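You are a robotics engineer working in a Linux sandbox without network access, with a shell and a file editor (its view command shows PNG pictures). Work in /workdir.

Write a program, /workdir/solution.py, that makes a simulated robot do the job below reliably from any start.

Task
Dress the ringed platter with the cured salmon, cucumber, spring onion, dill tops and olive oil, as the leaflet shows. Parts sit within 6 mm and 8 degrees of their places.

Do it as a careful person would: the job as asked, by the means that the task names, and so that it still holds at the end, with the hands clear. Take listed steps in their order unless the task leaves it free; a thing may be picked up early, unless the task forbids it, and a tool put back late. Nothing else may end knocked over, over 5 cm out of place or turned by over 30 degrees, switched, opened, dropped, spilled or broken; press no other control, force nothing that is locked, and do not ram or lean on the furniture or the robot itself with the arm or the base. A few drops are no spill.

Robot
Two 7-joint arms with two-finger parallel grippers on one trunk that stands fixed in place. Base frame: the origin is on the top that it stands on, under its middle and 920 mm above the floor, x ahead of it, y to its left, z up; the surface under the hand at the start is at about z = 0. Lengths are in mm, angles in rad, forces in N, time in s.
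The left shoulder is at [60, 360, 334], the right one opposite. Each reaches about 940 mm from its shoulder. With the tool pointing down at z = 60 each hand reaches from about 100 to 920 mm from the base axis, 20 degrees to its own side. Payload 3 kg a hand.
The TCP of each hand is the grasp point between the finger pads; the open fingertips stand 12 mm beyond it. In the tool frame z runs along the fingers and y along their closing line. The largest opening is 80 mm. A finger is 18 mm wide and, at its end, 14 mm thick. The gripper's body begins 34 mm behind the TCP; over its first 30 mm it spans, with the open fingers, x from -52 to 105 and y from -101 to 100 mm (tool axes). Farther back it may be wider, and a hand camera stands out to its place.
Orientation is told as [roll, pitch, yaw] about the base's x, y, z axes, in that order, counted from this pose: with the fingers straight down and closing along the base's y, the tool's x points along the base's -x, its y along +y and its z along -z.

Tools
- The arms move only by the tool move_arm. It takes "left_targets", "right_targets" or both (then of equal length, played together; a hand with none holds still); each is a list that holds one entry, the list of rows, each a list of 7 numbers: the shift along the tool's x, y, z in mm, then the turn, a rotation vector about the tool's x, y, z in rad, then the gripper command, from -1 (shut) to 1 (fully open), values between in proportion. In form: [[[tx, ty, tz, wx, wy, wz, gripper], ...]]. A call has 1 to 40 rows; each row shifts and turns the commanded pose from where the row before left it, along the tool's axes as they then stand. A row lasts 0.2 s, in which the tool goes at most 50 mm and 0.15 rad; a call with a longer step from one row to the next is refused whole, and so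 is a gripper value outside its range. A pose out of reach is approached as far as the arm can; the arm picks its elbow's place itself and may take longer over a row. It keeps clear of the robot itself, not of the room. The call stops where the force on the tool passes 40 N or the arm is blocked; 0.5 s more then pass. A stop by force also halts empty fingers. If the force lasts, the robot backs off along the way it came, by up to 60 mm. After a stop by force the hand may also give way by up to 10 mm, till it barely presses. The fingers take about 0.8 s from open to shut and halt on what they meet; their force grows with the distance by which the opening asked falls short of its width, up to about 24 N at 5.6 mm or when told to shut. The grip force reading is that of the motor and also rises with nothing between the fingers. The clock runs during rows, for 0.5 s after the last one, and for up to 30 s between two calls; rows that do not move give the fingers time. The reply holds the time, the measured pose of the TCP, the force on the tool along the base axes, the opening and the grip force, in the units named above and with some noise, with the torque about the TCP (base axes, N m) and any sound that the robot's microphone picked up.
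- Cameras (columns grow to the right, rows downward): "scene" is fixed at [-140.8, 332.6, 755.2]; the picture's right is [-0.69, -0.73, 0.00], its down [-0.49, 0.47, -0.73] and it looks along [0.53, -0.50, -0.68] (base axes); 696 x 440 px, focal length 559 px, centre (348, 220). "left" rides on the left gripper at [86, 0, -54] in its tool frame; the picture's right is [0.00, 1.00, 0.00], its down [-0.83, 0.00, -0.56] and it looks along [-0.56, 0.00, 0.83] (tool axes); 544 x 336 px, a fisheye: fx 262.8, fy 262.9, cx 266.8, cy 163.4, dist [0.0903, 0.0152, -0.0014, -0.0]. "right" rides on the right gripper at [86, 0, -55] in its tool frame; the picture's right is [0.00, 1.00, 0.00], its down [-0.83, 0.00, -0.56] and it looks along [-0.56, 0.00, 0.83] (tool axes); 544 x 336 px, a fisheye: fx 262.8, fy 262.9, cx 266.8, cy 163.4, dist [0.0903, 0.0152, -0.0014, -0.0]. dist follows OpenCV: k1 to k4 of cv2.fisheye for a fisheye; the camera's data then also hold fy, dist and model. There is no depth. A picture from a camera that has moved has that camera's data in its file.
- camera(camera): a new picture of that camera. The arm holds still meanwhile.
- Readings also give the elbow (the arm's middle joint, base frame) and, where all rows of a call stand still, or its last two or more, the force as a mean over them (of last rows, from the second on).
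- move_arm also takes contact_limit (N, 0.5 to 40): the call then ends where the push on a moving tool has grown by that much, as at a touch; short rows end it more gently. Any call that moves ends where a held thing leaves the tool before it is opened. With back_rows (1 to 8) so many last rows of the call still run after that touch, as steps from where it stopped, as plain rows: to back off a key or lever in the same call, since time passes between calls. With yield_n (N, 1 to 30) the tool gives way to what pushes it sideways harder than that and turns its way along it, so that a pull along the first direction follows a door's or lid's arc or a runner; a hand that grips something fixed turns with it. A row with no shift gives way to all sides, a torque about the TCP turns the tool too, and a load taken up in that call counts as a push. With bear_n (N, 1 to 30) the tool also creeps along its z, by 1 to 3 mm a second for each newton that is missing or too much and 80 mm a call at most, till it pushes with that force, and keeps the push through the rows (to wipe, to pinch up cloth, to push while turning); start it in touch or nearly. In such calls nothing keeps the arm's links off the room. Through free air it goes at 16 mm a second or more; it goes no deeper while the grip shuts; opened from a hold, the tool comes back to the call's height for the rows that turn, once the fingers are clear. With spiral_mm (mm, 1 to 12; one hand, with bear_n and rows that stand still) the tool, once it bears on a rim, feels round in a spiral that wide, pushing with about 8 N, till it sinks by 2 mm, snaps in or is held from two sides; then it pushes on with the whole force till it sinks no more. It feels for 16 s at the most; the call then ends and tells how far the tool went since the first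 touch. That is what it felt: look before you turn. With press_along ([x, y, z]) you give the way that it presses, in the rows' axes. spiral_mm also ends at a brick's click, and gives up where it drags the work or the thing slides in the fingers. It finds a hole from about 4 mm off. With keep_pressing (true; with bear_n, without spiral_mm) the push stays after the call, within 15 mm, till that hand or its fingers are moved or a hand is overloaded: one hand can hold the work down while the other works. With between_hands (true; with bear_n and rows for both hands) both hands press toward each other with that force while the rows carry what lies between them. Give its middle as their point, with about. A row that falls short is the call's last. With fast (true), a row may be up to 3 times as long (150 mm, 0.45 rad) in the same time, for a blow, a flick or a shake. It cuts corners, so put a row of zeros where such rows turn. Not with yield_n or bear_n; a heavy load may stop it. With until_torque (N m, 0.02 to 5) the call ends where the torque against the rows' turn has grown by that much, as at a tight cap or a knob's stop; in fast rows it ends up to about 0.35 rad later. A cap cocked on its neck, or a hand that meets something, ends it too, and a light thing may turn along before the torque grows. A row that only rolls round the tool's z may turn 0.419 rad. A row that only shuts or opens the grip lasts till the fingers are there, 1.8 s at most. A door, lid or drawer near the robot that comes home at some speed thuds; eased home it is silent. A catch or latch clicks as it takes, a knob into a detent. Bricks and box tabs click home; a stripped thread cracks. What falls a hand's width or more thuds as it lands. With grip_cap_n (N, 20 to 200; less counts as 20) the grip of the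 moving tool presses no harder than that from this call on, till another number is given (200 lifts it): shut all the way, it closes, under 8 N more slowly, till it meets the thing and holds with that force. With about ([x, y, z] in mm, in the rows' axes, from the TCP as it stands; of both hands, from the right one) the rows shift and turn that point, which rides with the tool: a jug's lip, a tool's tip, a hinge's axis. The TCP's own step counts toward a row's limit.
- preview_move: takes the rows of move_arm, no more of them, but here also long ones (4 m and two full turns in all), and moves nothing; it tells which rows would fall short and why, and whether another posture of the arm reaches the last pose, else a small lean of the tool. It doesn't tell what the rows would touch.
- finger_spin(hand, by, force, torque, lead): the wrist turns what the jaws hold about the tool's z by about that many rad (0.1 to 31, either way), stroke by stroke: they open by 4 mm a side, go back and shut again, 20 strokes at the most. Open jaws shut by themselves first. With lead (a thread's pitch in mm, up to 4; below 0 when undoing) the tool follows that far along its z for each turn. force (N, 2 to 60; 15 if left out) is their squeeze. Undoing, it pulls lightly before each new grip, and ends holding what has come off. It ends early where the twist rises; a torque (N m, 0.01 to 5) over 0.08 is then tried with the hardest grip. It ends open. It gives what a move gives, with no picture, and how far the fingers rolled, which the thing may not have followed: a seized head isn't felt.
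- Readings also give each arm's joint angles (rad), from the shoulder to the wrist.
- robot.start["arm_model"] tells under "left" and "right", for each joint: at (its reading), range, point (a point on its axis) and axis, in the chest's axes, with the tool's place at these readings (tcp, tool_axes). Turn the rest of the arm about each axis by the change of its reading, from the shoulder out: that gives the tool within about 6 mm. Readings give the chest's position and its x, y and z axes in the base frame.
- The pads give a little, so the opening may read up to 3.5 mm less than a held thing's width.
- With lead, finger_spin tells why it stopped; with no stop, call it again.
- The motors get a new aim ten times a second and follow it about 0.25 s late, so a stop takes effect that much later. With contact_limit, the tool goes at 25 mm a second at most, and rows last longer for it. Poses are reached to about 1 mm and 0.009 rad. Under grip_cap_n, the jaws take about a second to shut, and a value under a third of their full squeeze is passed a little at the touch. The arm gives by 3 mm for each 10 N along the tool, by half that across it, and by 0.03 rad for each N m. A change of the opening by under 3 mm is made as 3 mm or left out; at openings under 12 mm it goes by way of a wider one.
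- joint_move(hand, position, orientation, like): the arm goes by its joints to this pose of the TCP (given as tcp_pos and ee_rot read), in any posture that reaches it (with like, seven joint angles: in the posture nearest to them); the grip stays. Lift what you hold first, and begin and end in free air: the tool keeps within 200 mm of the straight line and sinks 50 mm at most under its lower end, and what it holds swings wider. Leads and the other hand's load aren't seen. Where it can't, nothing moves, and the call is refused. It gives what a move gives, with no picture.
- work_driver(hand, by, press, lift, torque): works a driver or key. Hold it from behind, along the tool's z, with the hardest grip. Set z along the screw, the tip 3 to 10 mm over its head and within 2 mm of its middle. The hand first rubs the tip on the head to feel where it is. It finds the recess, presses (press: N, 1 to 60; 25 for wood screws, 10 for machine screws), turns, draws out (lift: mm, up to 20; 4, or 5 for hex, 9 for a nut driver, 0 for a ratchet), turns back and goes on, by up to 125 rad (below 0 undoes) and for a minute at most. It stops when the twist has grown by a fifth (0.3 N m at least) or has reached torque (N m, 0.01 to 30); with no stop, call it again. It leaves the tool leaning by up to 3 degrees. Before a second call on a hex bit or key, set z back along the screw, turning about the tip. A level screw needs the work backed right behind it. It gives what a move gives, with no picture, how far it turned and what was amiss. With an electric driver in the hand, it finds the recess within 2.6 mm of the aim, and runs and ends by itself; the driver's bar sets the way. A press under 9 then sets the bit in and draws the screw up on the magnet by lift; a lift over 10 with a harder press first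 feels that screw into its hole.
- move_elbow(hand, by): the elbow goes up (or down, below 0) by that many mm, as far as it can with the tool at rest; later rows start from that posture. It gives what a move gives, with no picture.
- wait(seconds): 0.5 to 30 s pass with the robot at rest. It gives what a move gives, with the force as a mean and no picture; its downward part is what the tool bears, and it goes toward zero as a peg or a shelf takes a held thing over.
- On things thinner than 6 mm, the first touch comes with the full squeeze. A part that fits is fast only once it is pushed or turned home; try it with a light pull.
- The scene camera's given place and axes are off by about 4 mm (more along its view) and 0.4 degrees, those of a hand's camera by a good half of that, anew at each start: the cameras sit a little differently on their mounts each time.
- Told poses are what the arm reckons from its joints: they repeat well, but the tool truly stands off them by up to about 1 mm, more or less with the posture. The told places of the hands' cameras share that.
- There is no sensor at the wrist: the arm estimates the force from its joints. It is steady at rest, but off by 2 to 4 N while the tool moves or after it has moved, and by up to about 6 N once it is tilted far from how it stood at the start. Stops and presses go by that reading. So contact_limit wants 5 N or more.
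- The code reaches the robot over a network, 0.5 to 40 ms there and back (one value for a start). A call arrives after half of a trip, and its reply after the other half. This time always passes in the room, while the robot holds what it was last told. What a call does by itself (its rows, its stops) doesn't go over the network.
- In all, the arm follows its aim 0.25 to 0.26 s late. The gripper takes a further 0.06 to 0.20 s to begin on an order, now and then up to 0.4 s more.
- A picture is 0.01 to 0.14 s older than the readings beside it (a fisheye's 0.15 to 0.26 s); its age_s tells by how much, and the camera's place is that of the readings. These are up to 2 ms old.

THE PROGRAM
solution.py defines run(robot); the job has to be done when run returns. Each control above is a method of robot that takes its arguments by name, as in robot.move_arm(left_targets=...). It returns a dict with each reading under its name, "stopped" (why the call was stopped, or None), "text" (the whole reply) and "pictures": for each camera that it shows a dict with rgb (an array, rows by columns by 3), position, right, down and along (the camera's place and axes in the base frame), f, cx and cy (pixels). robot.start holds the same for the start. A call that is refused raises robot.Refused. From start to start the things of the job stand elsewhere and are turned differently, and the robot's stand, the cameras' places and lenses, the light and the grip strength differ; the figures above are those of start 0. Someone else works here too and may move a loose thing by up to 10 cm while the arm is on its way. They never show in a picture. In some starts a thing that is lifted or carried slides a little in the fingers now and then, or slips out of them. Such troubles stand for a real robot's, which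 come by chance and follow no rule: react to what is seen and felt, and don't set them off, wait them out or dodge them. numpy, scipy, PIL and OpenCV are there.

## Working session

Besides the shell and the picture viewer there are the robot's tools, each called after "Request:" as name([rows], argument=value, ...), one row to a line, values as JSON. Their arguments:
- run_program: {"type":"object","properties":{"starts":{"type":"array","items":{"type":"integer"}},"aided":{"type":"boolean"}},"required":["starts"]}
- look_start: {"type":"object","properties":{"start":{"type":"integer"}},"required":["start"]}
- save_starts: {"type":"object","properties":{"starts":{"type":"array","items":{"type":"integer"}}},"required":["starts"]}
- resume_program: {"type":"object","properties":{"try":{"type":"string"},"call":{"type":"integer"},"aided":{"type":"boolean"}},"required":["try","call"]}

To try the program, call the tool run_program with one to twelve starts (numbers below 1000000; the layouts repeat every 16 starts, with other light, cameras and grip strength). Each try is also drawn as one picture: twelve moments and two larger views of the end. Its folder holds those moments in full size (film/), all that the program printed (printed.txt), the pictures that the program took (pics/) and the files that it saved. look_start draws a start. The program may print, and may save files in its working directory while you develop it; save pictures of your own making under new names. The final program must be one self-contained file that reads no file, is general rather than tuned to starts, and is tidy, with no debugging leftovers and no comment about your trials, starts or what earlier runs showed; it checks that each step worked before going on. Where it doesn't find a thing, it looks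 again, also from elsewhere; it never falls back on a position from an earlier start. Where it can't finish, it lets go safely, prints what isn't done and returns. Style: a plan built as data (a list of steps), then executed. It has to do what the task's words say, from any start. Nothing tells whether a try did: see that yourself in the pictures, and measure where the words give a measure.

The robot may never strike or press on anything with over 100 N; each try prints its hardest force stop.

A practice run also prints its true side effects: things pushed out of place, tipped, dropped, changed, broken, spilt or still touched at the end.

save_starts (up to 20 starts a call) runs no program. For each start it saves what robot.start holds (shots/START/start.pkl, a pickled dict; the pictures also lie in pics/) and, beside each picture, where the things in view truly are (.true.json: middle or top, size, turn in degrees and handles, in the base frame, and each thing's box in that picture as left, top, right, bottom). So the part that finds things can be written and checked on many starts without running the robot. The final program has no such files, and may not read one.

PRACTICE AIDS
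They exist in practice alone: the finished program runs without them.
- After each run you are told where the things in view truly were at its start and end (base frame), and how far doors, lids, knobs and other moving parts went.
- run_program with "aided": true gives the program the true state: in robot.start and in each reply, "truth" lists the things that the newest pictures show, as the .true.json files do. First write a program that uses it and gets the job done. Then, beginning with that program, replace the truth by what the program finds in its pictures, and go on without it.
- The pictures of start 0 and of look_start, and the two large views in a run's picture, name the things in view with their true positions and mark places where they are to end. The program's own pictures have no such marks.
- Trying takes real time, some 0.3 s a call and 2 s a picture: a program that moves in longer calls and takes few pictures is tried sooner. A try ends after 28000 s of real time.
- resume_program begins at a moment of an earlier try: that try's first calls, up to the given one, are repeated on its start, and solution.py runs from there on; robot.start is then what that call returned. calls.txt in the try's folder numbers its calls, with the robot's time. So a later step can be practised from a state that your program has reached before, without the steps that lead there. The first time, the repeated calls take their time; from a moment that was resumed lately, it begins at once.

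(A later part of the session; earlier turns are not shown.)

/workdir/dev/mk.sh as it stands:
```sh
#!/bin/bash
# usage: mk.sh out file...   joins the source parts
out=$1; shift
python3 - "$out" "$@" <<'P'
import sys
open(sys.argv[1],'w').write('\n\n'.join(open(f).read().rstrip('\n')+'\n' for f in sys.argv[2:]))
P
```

```bash
cd /workdir/dev; ls; ls src; wc -l src/*.py; sed -n '/DROP/,$p' ../runs/086_start306/dev.txt | grep -n "plan\|STEM\|PRINT\|inspect\|GONE\|measure_seated\|DROP" | cut -c1-220 | head -80
```

```text
base.py
c.sh
cam.py
d.sh
data.py
e.py
ed.py
endv.py
endv2.py
fake.py
fallen.pkl
fallen209.pkl
fallen295.pkl
final_073.py
final_084.py
ins.py
k.sh
kin0.py
kin1.py
lib.py
lost.py
m.npy
mk.sh
mont.py
old_trace.py
pd.py
pv.py
reg.pkl
reg2.pkl
reg3.pkl
rl.py
s.py
s41.py
s42.py
s43.py
s44.py
s5.py
s6.py
s7.py
s8.py
show.py
sim.py
sq.pkl
src
src_067
src_069
src_072
src_084
t1.py
t10.py
t101.py
t102.py
t103.py
t104.py
t105.py
t106.py
t107.py
t108.py
t109.py
t11.py
t110.py
t111.py
t112.py
t113.py
t114.py
t115.py
t116.py
t117.py
t118.py
t119.py
t12.py
t120.py
t121.py
t122.py
t123.py
t124.py
t125.py
t126.py
t127.py
t128.py
t129.py
t13.py
t130.py
t131.py
t132.py
t133.py
t134.py
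t135.py
t136.py
t137.py
t138.py
t139.py
t14.py
t140.py
t141.py
t142.py
t143.py
t144.py
t145.py
t146.py
t147.py
t148.py
t149.py
t15.py
t150.py
t151.py
t152.py
t153.py
t154.py
t155.py
t156.py
t157.py
t158.py
t159.py
t16.py
t160.py
t161.py
t17.py
t18.py
t19.py
t2.py
t20.py
t21.py
t22.py
t23.py
t24.py
t25.py
t26.py
t27.py
t28.py
t29.py
t3.py
t30.py
t31.py
t32.py
t33.py
t34.py
t35.py
t36.py
t37.py
t38.py
t39.py
t4.py
t40.py
t41.py
t42.py
t43.py
t44.py
t45.py
t46.py
t47.py
t48.py
t5.py
t50.py
t51.py
t52.py
t53.py
t54.py
t55.py
t56.py
t57.py
t58.py
t59.py
t6.py
t60.py
t61.py
t62.py
t63.py
t64.py
t65.py
t66.py
t67.py
t68.py
t69.py
t7.py
t70.py
t71.py
t72.py
t73.py
t74.py
t75.py
t76.py
t77.py
t78.py
t79.py
t8.py
t80.py
t80b.py
t81.py
t82.py
t83.py
t84.py
t85.py
t86.py
t87.py
t88.py
t89.py
t9.py
t90.py
t91.py
t92.py
t93.py
t94.py
t95.py
t96.py
t97.py
tmpl.pkl
tol84.py
topmap.py
ver.py
x.sh
x_ab.py
x_back.py
x_cal.py
x_cal2.py
x_collect.py
x_cup.py
x_dev.py
x_dill.py
x_drop.py
x_drop2.py
x_exp.py
x_push.py
x_soft.py
x_wrong.py
00_head.py
10_geom.py
20_chain.py
30_scene.py
40_view.py
50_counter.py
52_fit.py
54_detect.py
60_arm.py
70_grasp.py
80_lookout.py
85_cook.py
    24 src/00_head.py
   109 src/10_geom.py
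   150 src/20_chain.py
   214 src/30_scene.py
   145 src/40_view.py
   168 src/50_counter.py
   154 src/52_fit.py
   365 src/54_detect.py
   380 src/60_arm.py
   310 src/70_grasp.py
   204 src/80_lookout.py
   467 src/85_cook.py
  2690 total
1:   385 v61 DROP the spring onion brush on ring 2
10:   399 v67 PRINT the spring onion brush on ring 2: it has shifted in the fingers
17:   431 v75  fit measure_seated moved [-0.4  0.1  0. ] 0 deg a0.84 rush [383.5 -11.9  41.9] t1 | err [-0.5  0.1  0.9] T0
19:   447 v78 inspect rush [478.7 143.1  37. ] t0 | err [-0.3  0.1  0. ] T0 n 16
20:   447 v78 plan right Seat cost 0.0 lean 0 axis 0 h 48 off 0 w 12.8
25:   486 v81 DROP the spring onion brush on ring 4
30:   493 v81 PRINT the spring onion brush on ring 4: it has slipped out of the fingers
31:   514 v84  fit measure_seated moved [-1.3  2.7 -0. ] 0 deg a0.20 rush [280.  -65.9  41. ] t0 | err [ 11.    8.1 -27. ] T0
32:   514 v84  fit measure_seated moved [ 0.5  0.1 -0. ] 0 deg a0.73 curl [281.8 -68.4  23.6] t0 | err [-0.2  0.6  0.6] T0
35:   539 v91 inspect  top [263.9 -75.4  61.6] t3 | err [-240.1  -57.4   55.6] T78 n 16
36:   558 v94 inspect rush [477.4 207.2  37. ] t0 | err [ 0.4  0.2 -0. ] T0 n 16
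37:   558 v94 plan right Seat cost 2.3 lean 18 axis 18 h 50 off 4 w 12.8
45:   628 v103  fit measure_seated moved [0.3 1.  0. ] 0 deg a0.43 rush [280.7 -67.3  41.4] t4 | err [-0.3  0.7  0.4] T0
46:   648 v106  fit measure_seated moved [ 0.9 -0.3  0. ] 0 deg a0.87 rush [281.4 -68.5  41.4] t4 | err [ 0.4 -0.5  0.4] T0
47:   667 v109 PRINT 109 views 796 s
```

```bash
cd /workdir/dev; ./mk.sh ../solution.py src/*.py; awk 'length>100' ../solution.py | head; python3 -m py_compile ../solution.py && echo ok; diff final_084.py ../solution.py; sed -n '/DROP the spring onion brush on ring 4/,$p' ../runs/086_start306/dev.txt | cut -c1-200 | head -40; ls ../runs/086_start306
```

```text
ok
494c494
<         gaps += [prism_distance(norm(low[:, :2] - middle) - radius, height - top)
---
>         gaps += [prism_distance(norm(low[:, :2] - middle) - radius, height - top) - part_margin
1244c1244
< def is_gone(part, views, scene):
---
> def is_gone(part, views, scene, least_share=0.6):
1257c1257
<     return bool(shares) and np.mean(shares) < 0.6
---
>     return bool(shares) and np.mean(shares) < least_share
1288c1288
<     if agreement < needed or is_gone(part, views, scene):
---
>     if agreement < needed or is_gone(part, views, scene, 0.85 if part.kind is ONION else 0.6):
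1649c1649,1652
<         """Whether the load is felt in the fingers, or at least seen there."""
---
>         """Whether the load is felt in the fingers, or at least seen there.
> 
>         An onion brush has to be felt: it looks much the same once it has dropped into its curl.
>         """
1652,1653c1655,1656
<         return (self.grip_force > 0.6
<                 or not is_gone(self.load.moved(self.tool), [self.look()], self.scene))
---
>         return (self.grip_force > 0.6 or self.load.kind is not ONION
>                 and not is_gone(self.load.moved(self.tool), [self.look()], self.scene))
1737c1740
< def side_holds(kind, span, pinch, spare, pitches, offsets):
---
> def side_holds(kind, span, pinch, spare, pitches, offsets, overhang=0.0, least_contact=6):
1741c1744
<         np.array(pitches) * DEG, np.arange(high + 6, low + 4, -2.7), offsets))
---
>         np.array(pitches) * DEG, np.arange(high + 6, low + 4 - overhang, -2.7), offsets))
1750c1753
<     keep = (contact >= 6) & (room.min(-1) > 5)
---
>     keep = (contact >= least_contact) & (room.min(-1) > 5)
1760a1764,1775
> def shallow_holds():
>     """Seating holds on a lying onion brush, with only the lower corners of the pads."""
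>     return side_holds(ONION, ONION.handle, ONION.pinch, 10.0, (-60, -54, -48, 48, 54, 60),
>                       (-10.6, -10, -9, 9, 10, 10.6), least_contact=4)
> 
> 
> def stalk_holds():
>     """Holds anywhere along an onion brush that has fallen."""
>     return side_holds(ONION, (0, 60), ONION.pinch, 5.0, np.r_[-126:-53:12, 54:127:12],
>                       np.r_[-9.5:-3:1.5, 3.5:10:1.5], overhang=7.0)
> 
> 
1779c1794
< def stem_holds(span):
---
> def stem_holds(span, pitches=np.arange(42, 115, 12), overhang=0.0):
1782c1797,1806
<                       np.r_[-114:-41:12, 42:115:12], np.r_[-9.5:-3:1.5, 0, 3.5:10:1.5])
---
>                       np.r_[-pitches[::-1], pitches], np.r_[-9.5:-3:1.5, 0, 3.5:10:1.5], overhang)
> 
> 
> def tip_holds():
>     """Holds on the very end of a dill top's stem, also a little askew to it."""
>     holds, skews = stem_holds((0, 8), np.arange(78, 139, 12), 7.0), np.arange(-20, 21, 10) * DEG
>     pivots = pose(carried(inverse(holds.frames), 4 * UP[None]))
>     frames = holds.frames[:, None] @ pivots @ pose(rotation=turn(UP, skews)) @ inverse(pivots)
>     costs = holds.costs[:, None] + 25 * skews ** 2
>     return Holds(frames.reshape(-1, 4, 4), costs.ravel(), holds.pinch, holds.opening + 1)
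1979a2004
>         options += [(tip_holds(), False)] * int(part.foot[2] > 2 * PLATTER_RIM)
1981c2006,2007
<         options += [(any_side, False), (end_holds(kind), False)]
---
>         options += [(shallow_holds(), None)] * int(part.tilt > 60 * DEG)
>         options += [(holds, False) for holds in (any_side, stalk_holds(), end_holds(kind))]
2358,2359c2384,2389
<         """The best grasp; with narrower margins only for a part that has had its other chances."""
<         for cramped in (False, True)[:1 + (part.failures > 2)]:
---
>         """The best grasp; with narrower margins only for a part that has had its other chances.
> 
>         One that has fallen on the platter gets none, for the room there only grows less.
>         """
>         last_chance = part.failures > 2 or self.scene.support(part.middle[None])[0] == PLATTER_FLOOR
>         for cramped in (False, True) if last_chance else (False,):
2512a2543
>             arm.check_grip()
   486 v81 DROP the spring onion brush on ring 4
   487 v81   STOP move_arm row 3 (right hand): the force on the tool changed by as much as 
   488 v81   STOP move_arm row 2 (right hand): the force on the tool changed by as much as 
   488 v81 move short [-8.6 -3.9 19.5] F 0.5
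   493 v81   setback in deliver it has slipped out of the fingers
   493 v81 PRINT the spring onion brush on ring 4: it has slipped out of the fingers
   514 v84  fit measure_seated moved [-1.3  2.7 -0. ] 0 deg a0.20 rush [280.  -65.9  41. ] t0 | err [ 11.    8.1 -27. ] T0
   514 v84  fit measure_seated moved [ 0.5  0.1 -0. ] 0 deg a0.73 curl [281.8 -68.4  23.6] t0 | err [-0.2  0.6  0.6] T0
   528 v88 search [281.3 -68.9  97. ] 16 rush [268.7 -74.2  68.7] t0
   528 v88 == the spring onion brush on ring 4
   539 v91 inspect  top [263.9 -75.4  61.6] t3 | err [-240.1  -57.4   55.6] T78 n 16
   558 v94 inspect rush [477.4 207.2  37. ] t0 | err [ 0.4  0.2 -0. ] T0 n 16
   558 v94 plan right Seat cost 2.3 lean 18 axis 18 h 50 off 4 w 12.8
   558 v94 opening 26.8 cramped False
   575 v95  fit grip moved [-3.3  1.   0. ] 0 deg a0.98 rush [474.1 208.2  37. ] t0 | err [-2.9  1.2 -0. ] T0
   582 v95 squeeze ask 10.5 gap 12.8 F 8.1
   606 v97  fit measure_load moved [-1.   0.5 -0.4] 1 deg a0.69 rush [280.9 -67.9 156.1] t1 | err [-1.1  0.1  0.1] T0
   612 v99  fit measure_load moved [ 0.2 -0.1  0.6] 1 deg a0.68 rush [281.9 -68.7  77.5] t1 | err [-0.1  0.3  0.5] T1
   616 v101  fit measure_load moved [-1.1 -0.4 -0.1] 4 deg a0.74 rush [280.7 -68.9  63.2] t4 | err [-1.3  0.1  0.2] T2
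   618 v101   STOP move_arm row 5 (right hand): the force on the tool changed by as much as 
   628 v103  fit measure_seated moved [0.3 1.  0. ] 0 deg a0.43 rush [280.7 -67.3  41.4] t4 | err [-0.3  0.7  0.4] T0
   648 v106  fit measure_seated moved [ 0.9 -0.3  0. ] 0 deg a0.87 rush [281.4 -68.5  41.4] t4 | err [ 0.4 -0.5  0.4] T0
   667 v109 PRINT 109 views 796 s
calls.txt
dev.txt
film
film.png
log.pkl
log_070.pkl
pics
printed.txt
solution.py
```

```bash
cd /workdir/dev; cat src/85_cook.py
```

```text
# ---------------------------------------------------------------- dressing the platter

# A part of this kind goes on that ring (None: the middle one), into that part, at that height.
Step = namedtuple("Step", "kind ring into level")
CUP_RINGS, CURL_RINGS = (0, 2, 4), (1, 3, 5)
CUP_FLOOR = PLATTER_FLOOR + 9.0
PLAN = [
    Step(OIL, None, None, PLATTER_FLOOR),
    *(Step(CUP, ring, None, PLATTER_FLOOR) for ring in CUP_RINGS),
    *(Step(CURL, ring, None, PLATTER_FLOOR) for ring in CURL_RINGS),
    *(Step(SALMON, ring, CUP, CUP_FLOOR) for ring in CUP_RINGS),
    *(Step(ONION, ring, CURL, PLATTER_FLOOR) for ring in CURL_RINGS),
    *(Step(DILL, ring, SALMON, CUP_FLOOR) for ring in CUP_RINGS),
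]
ATTEMPTS, RAISINGS = 9, 4
HOVER = 7.0   # how far above its receiver a part waits to be lined up
PLACE_TOLERANCE, TILT_TOLERANCE = 5.5, 7 * DEG  # those asked for, less the error of measuring
# A dill top that is let go in the middle of its hole falls askew, so its stem is laid along the
# hole's wall on its bushy side. Roll and cup are set off the other way to make up for that.
DILL_OFFSET = 4.0
SET_OFF = {CUP: 1.2, SALMON: 4.0}
DILL_PLAY = 2.4     # how far the stem can stand off the middle of the hole
LOW_HOVER = 2.0     # how far above the floor a roll or a dill top is moved aside
SHOWING_SPOTS = [(150, 0, 150), (150, 60, 160), (100, 30, 200), (60, 90, 200)]  # from the platter
SAFE_GRIP = 1.2     # the least grip force with which a dill top is carried over the platter
GENTLE_STEP = 3.05  # the least step by which the fingers open


def describe(step):
    ring = "the middle ring" if step.ring is None else f"ring {step.ring + 1}"
    return f"the {step.kind.name} on {ring}"


class Cook:
    """Carries out the steps of a plan."""

    def __init__(self, robot, plan):
        self.scene = Scene()
        self.arms = right, left = [Arm(robot, side, self.scene) for side in ("right", "left")]
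        right.other, left.other = left, right
        self.lookout = Lookout(self.arms, self.scene)
        self.attempts = dict.fromkeys(plan, 0)

    def carry_out(self):
        self.lookout.survey()
        while due := self.due_steps():
            self.attempt(due[0])
            if not self.due_steps():
                self.straighten_dill()
                self.lookout.look_over_platter()

    def due_steps(self):
        return [step for step, attempts in self.attempts.items()
                if attempts < ATTEMPTS and not self.is_done(step)
                and (step.into is None or self.receiver(step))]

    def is_done(self, step):
        return any(part.step == step for part in self.scene.parts)

    def shortcomings(self):
        return [step for step in self.attempts if not any(
            part.step == step and self.fulfils(part, step) for part in self.scene.parts)]

    def receiver(self, step):
        return next((part for part in self.scene.parts
                     if part.step and part.step[:2] == (step.into, step.ring)), None)

    def place(self, step):
        """Where the leaflet wants the foot of the step's part."""
        offset = 0 if step.ring is None else RING_CIRCLE * heading(step.ring * np.pi / 3)
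        return carried(self.scene.platter, (offset + step.level * UP)[None])[0]

    def aim(self, step):
        return self.place(step) + SET_OFF.get(step.kind, 0) * self.scene.platter[:3, 0]

    def seat(self, step):
        """Where the foot has to go to enter its receiver."""
        receiver = self.receiver(step)
        if receiver is None:
            return Seat(self.aim(step), RING_TOP - step.level)
        top = receiver.at(receiver.kind.height)
        foot = np.r_[top[:2], step.level]
        belly = unit(self.place(step) - foot - self.scene.platter[:3, 0])
        return Seat(foot, top[2] - step.level, belly if step.kind is DILL else None)

    def fulfils(self, part, step):
        off = part.middle - self.place(step) - part.kind.height / 2 * UP
        return norm(off[:2]) < PLACE_TOLERANCE and off[2] < 3 and part.tilt < TILT_TOLERANCE

    def occupant(self, step):
        """The loose part that stands in the step's place, freshly measured, or None."""
        for part in self.scene.loose_parts(step.kind):
            if (norm(part.foot - self.place(step)) < 15
                    and measure_seated(part, self.lookout.views_round(part.middle), self.scene)):
                return part
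        return None

    def can_seat(self, arm, step):
        return (arm.load.kind is step.kind
                and find_delivery(arm, arm.q, arm.load, arm.opening, self.seat(step)) is not None)

    def attempt(self, step):
        self.attempts[step] += 1
        if any(arm.load and not self.can_seat(arm, step) for arm in self.arms):
            self.empty_hands()
        try:
            holder = next((arm for arm in self.arms if arm.load), None) or self.fetch(step)
            if holder:
                self.deliver(holder, step)
        except Setback as setback:
            print(f"{describe(step)}: {setback}")
            self.notice_losses(step)
            if self.attempts[step] % 3 == 0:
                self.empty_hands()

    def fetch(self, step):
        """Get a part for the step into a hand that can seat it, and return that arm.

        Returns None if a part turns out to sit in the step's place already.
        """
        if step.kind is DILL:
            self.lookout.measure_from_above(self.receiver(step))
        seat = self.seat(step)
        near = seat.foot
        for _ in range(4):
            part = self.occupant(step) or self.lookout.find(step.kind, near)
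            if self.fulfils(part, step):
                part.step = step
                return None
            part.failures += 1
            grasp = self.choose_grasp(part, seat)
            self.take(part, grasp)
            if grasp.goal is seat:
                return grasp.arm
            near = self.put_down(grasp.arm, grasp.goal).middle
        raise Setback("it does not come to lie handy")

    def choose_grasp(self, part, seat):
        """The best grasp; with narrower margins only for a part that has had its other chances.

        One that has fallen on the platter gets none, for the room there only grows less.
        """
        last_chance = part.failures > 2 or self.scene.support(part.middle[None])[0] == PLATTER_FLOOR
        for cramped in (False, True) if last_chance else (False,):
            self.scene.cramped = cramped
            if grasp := plan_grasp(self.arms, part, seat):
                return grasp
        raise Setback(f"no hand can take the {part.kind.name} where it is")

    def grip(self, part, grasp):
        """Close the fingers on the part. Returns the free tool pose from which they came."""
        arm, scene, name = grasp.arm, self.scene, part.kind.name
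        arm.take_the_floor()
        arm.travel(grasp.approach.posture)
        view, top = arm.look(), arm.tool
        seen, agreement = fit(part, [view], scene, LEVEL, [part])
        shift = (seen.middle - part.middle) * (agreement > FAIR_AGREEMENT)
        if part.kind.slender:  # one view tells its place only across the line of sight
            across = unit(np.cross(part.axis, view.eye - part.middle) * [1, 1, 0])
            shift = across * (shift @ across)
        if is_gone(part, [view], scene) or norm(shift) > 5:
            raise Setback(f"the {name} is not where it was")
        target = shifted(grasp.approach.tool, shift)
        try:
            arm.set_gap(grasp.holds.opening)
            arm.move(shifted(target, unit(grasp.approach.way) * (part.kind.radius + 15)))
            if arm.move(target) > 2:
                raise Setback(f"the fingers met something on their way to the {name}")
            arm.squeeze(grasp.holds)
        except Setback:
            arm.move(top)
            raise
        part.foot = part.foot + shift
        return top

    def take(self, part, grasp):
        arm = grasp.arm
        arm.shunned.append(grasp.approach.tool)  # unless it works out
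        top = self.grip(part, grasp)
        arm.load, arm.opening = centred(part.moved(inverse(arm.tool))), grasp.holds.opening
        self.scene.parts.remove(part)
        arm.move(top)
        arm.check_grip()
        arm.shunned.pop()

    def bring(self, arm, goal):
        """Carry the load to the free point above the goal."""
        delivery = find_delivery(arm, arm.q, arm.load, arm.opening, goal)
        if delivery is None:
            raise Setback(f"the {arm.side} hand cannot set its part down as it holds it")
        arm.take_the_floor()
        arm.travel(delivery.posture)
        arm.check_grip()
        return delivery

    def release(self, arm, way, gently):
        while gently and arm.asked_gap < arm.opening - 2 * GENTLE_STEP:
            arm.set_gap(arm.asked_gap + GENTLE_STEP)
            arm.rest()
        arm.set_gap(arm.opening)
        arm.move(shifted(arm.tool, way))
        arm.set_gap(80)

    def let_go(self, arm, way):
        """Open the fingers, draw back, and enter the part in the scene."""
        part, arm.load = arm.load.moved(arm.tool), None
        self.scene.parts.append(part)
        self.release(arm, way, gently=part.kind is DILL)
        return part

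    def put_down(self, arm, goal):
        delivery = self.bring(arm, goal)
        arm.move(delivery.tool)
        return self.let_go(arm, delivery.way)

    def deliver(self, arm, step):
        """Seat the load, with the other hand's camera helping, and check the result."""
        seat, watchers = self.seat(step), []
        if step.kind is DILL:
            if not self.show_load(arm) or arm.grip_force < SAFE_GRIP and self.attempts[step] < 3:
                self.empty_hands()
                raise Setback("it did not sit well in the fingers")
            arm.load.belly = belly_in_hand(arm.load, arm.gap)
        delivery = self.bring(arm, seat)
        try:
            if step.kind is DILL:
                self.plant(arm, step, delivery.tool)
            else:
                watchers = self.post_watcher(arm, delivery, seat.foot + (seat.depth + 10) * UP)
                self.insert(arm, step, delivery.tool, watchers)
        except Setback:
            if not arm.has_grip():
                arm.set_gap(arm.opening)
            arm.move(shifted(delivery.tool, delivery.way))
            raise
        if not self.verify(self.let_go(arm, delivery.way), step, watchers):
            raise Setback("it does not sit in its place")

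    def show_load(self, arm):
        """Hold the load up beyond the platter, and measure it with both cameras at right angles."""
        spots = self.scene.platter[:3, 3] + SHOWING_SPOTS
        own_side = np.sign(arm.chain.shoulder[1])
        tools = np.concatenate([Seat(spot, 0).tools(arm, arm.load)[0] for spot in spots])
        costs = 12 * angle_between(tools[:, :3, 0] * [1, 1, 0], heading(own_side * 40 * DEG)) ** 2
        arm.take_the_floor()
        arm.travel_to_any(tools, costs + np.linspace(0, 6, len(tools)))
        arm.check_grip()
        across = arm.tool[:3, 1] * -np.sign(own_side * arm.tool[1, 1])
        arm.other.go_to_see(arm.load.moved(arm.tool).at(20), 190, 88 * DEG, (), [across])
        return self.measure_load(arm, [arm.look(), arm.other.look()])

    def post_watcher(self, arm, delivery, point):
        """Aim the other hand's camera at the point, from its own side. Returns who can see it."""
        watcher, watchers = arm.other, [arm]
        side = unit((watcher.chain.shoulder - point) * [1, 1, 0])
        across = arm.tool[:3, 1] * np.sign(arm.tool[:3, 1] @ side)
        near_by = (watcher.tool[:3, 3] - point) * [1, 1, 0]
        arm.claimed = arm.chain.follow(arm.q[None], -delivery.way, 2)[0][0]
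        for distance, slant, toward in ((240, 60, side + 0.7 * across), (280, 45, side),
                                        (380, 50, near_by)):
            with suppress(Setback):
                watcher.go_to_see(point, distance, slant * DEG, (), [toward])
                watchers.append(watcher)
                break
        arm.claimed = []
        return watchers

    def insert(self, arm, step, planned, watchers):
        """Line the load up just above its receiver, and lower it in."""
        height = (self.seat(step).depth + HOVER) * UP
        for _ in range(4):
            arm.check_grip()
            views = self.lookout.platter_views(watchers)
            self.measure_load(arm, views)
            target = self.line_up(arm, step, planned, views)
            correction = norm((shifted(target, height) - arm.tool)[:3, 3])
            arm.move(shifted(target, height))
            if correction < 2.5:
                break
        if step.kind is ONION:
            foot = arm.load.foot
            arm.move(shifted(target, height - 2 * HOVER * UP))
            self.measure_load(arm, self.lookout.platter_views(watchers))
            if norm(arm.load.foot - foot) > 5:
                raise Setback("it has missed the hole")
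        if step.kind is SALMON:
            self.lower(arm, shifted(target, LOW_HOVER * UP))
            target = shifted(target, self.aim(step) - self.seat(step).foot)
            arm.move(shifted(target, LOW_HOVER * UP))
        self.lower(arm, target)

    def plant(self, arm, step, planned):
        """Lower a dill top into its roll by stages, as long as it stays put in the fingers."""
        seat = self.seat(step)
        for height in (2 * HOVER, HOVER / 2):
            target = self.line_up(arm, step, planned, [arm.look()])
            arm.move(shifted(target, (seat.depth + height) * UP))
            arm.check_grip()
        for height in (seat.depth - HOVER, LOW_HOVER):
            arm.check_unshifted()
            self.lower(arm, shifted(target, height * UP))
        self.stand_against_wall(arm, target, step, bushy_side(arm.load.moved(target)))
        arm.check_grip()

    def lower(self, arm, target):
        short = arm.move(target)
        arm.check_grip()
        if short > 2.5:
            raise Setback(f"it stopped {short:.0f} mm above its seat")

    def stand_against_wall(self, arm, centred_tool, step, side):
        """Slide a dill top's foot to the wall of its hole, plant it, and let the head follow.

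        If that would leave it far from its place, its stem first draws the roll along.
        """
        foot = self.seat(step).foot
        miss = self.place(step) - foot - DILL_OFFSET * side
        if norm(miss) > 3:
            centred_tool, foot = shifted(centred_tool, miss), foot + miss
            arm.move(shifted(centred_tool, DILL_PLAY * unit(miss) + LOW_HOVER * UP))
        foot_first = pose(foot + DILL_OFFSET * side, turn(unit(np.cross(side, UP)), DEG))
        target = foot_first @ pose(-foot) @ centred_tool
        for shift in (LOW_HOVER * UP, -1.5 * UP, side - 1.5 * UP):
            arm.move(shifted(target, shift))

    def line_up(self, arm, step, planned, views):
        """The tool pose near `planned` that seats the load, if the views show its receiver."""
        receiver = self.receiver(step)
        with_load = replace(self.scene, parts=self.scene.parts + [arm.load.moved(arm.tool)])
        if receiver and is_gone(receiver, views, with_load):
            receiver.step = None
            raise Setback(f"the {receiver.kind.name} is not where it was")
        rotation = swing(planned[:3, :3] @ arm.load.axis, UP) @ planned[:3, :3]
        foot = self.seat(step).foot + 0.7 * UP
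        target = pose(foot - rotation @ arm.load.foot, rotation)
        change = inverse(planned) @ target
        if (norm(change[:3, 3]) > 15 or norm(rotation_vector(change[:3, :3])) > 14 * DEG
                or not arm.fits_at(target)):
            raise Setback("it has shifted in the fingers")
        return target

    def measure_load(self, arm, views):
        """Bring up to date how the part sits in the fingers, and tell whether it was seen there.

        It may have slid, swung between the pads, or slewed toward one of them.
        """
        tool, guess = arm.tool, arm.load.moved(arm.tool)
        precise = guess.kind.slender and len(views) > 1
        held, agreement = found = fit(guess, views, self.scene, HELD if precise else SLID)
        if agreement < 0.3 or not precise and norm(held.middle - guess.middle) < 2.5:
            held = guess
        if agreement < (0.6 if precise else 0.3):
            closing = np.eye(3)[1]
            slews = np.array([-25, 0, 25] if guess.kind is DILL else [0]) * DEG
            turns = (turn(closing, np.arange(-60, 61, 15) * DEG)[:, None]
                     @ turn(unit(np.cross(closing, arm.load.axis)), slews)).reshape(-1, 3, 3)
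            frames, doubt, needed = tool @ pose(rotation=turns), ROUGH, 0.6
            if guess.kind is OIL:  # it hangs level, and can only have slid down
                frames, doubt, needed = [shifted(tool, -12 * UP)], SLID, 0.35
            fits = [fit(arm.load.moved(frame), views, self.scene, doubt) for frame in frames]
            counts = [agreeing_edges(part, share, views, self.scene) * (share > needed)
                      for part, share in fits]
            if max(counts) > agreeing_edges(*found, views, self.scene) + 35:
                held, agreement = fits[np.argmax(counts)]
        arm.load = held.moved(inverse(tool))
        return agreement > 0.45

    def verify(self, part, step, watchers=()):
        """Count the step as done if the part is seen to sit in its place, at once or close by.

        A dill top only has to be in its roll; it is straightened at the end.
        """
        def sits(views):
            return measure_seated(part, views, self.scene) and self.fulfils(part, step)

        receiver = self.receiver(step)
        if step.kind is DILL:
            close_views = self.lookout.views_of_planted(receiver)
            measure_seated(receiver, close_views, self.scene)
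            part.step = step if measure_planted(part, receiver, close_views) else None
        elif (watchers and sits(self.lookout.platter_views(watchers))
              or sits(close_views := self.lookout.views_round(part.middle))):
            part.step = step
        elif receiver:
            measure_seated(receiver, close_views, self.scene)
        return self.is_done(step)

    def straighten_dill(self):
        """Raise the dill tops that lean or stand aside. Handling one can shake the others."""
        def planted():
            return [part for part in self.scene.parts
                    if part.kind is DILL and part.step and self.receiver(part.step)]

        unchecked = planted()
        while unchecked:
            dill = unchecked.pop()
            if not self.verify(dill, dill.step) or self.fulfils(dill, dill.step):
                continue
            dill.failures += 1
            if dill.failures <= RAISINGS:
                with suppress(Setback):
                    self.stand_up(dill)
                unchecked = sorted(planted(), key=lambda part: part is dill)

    def stand_up(self, dill):
        """Take a dill top by its head and plant it anew, without drawing it out."""
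        arm, approach, holds, _, _ = plan_regrip(self.arms, dill)
        arm.take_the_floor()
        arm.travel(approach.posture)
        tool, arm.opening = approach.tool, holds.opening
        raising = pose(self.seat(dill.step).foot, swing(dill.axis, UP)) @ pose(-dill.foot)
        arm.set_gap(holds.opening)
        with suppress(Setback):
            if arm.move(tool) < 2:
                arm.squeeze(holds)
                self.stand_against_wall(arm, raising @ tool, dill.step, bushy_side(dill))
        self.release(arm, approach.way, gently=True)

    def notice_losses(self, step):
        """Look for any part that has left the fingers, and for the platter if it has moved."""
        if self.lookout.platter_lost:
            self.lookout.find_platter_again()
        for arm in self.arms:
            if arm.load and not arm.has_grip():
                fallen, arm.load = arm.load.moved(arm.tool), None
                arm.set_gap(80)
                with suppress(Setback):
                    if not self.has_fallen_into_place(fallen, step):
                        self.lookout.search_round(fallen.middle)

    def has_fallen_into_place(self, fallen, step):
        part = replace(fallen, foot=self.seat(step).foot, axis=UP)
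        self.scene.parts.append(part)
        with suppress(Setback):
            self.verify(part, step)
        if part.step is None:
            self.scene.parts.remove(part)
        return self.is_done(step)

    def empty_hands(self):
        """Set down what the hands hold: on a free spot, or else right where they are."""
        for arm in self.arms:
            for standing in (True, False):
                if arm.load and not (standing and arm.load.kind.slender):
                    with suppress(Setback):
                        self.put_down(arm, Stopover(free_spots(arm, arm.load), standing))
            if arm.load:
                way = arm.headroom() * UP
                arm.move(shifted(arm.tool, -way))
                self.let_go(arm, way)

    def step_back(self):
        self.empty_hands()
        for arm in self.arms:
            with suppress(Setback):
                arm.take_the_floor()


def run(robot):
    cook = Cook(robot, PLAN)
    try:
        cook.carry_out()
    except Setback as setback:
        print(f"Stopping: {setback}")
    cook.step_back()
    for step in cook.shortcomings():
        print("May not sit true:" if cook.is_done(step) else "Not done:", describe(step))
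```

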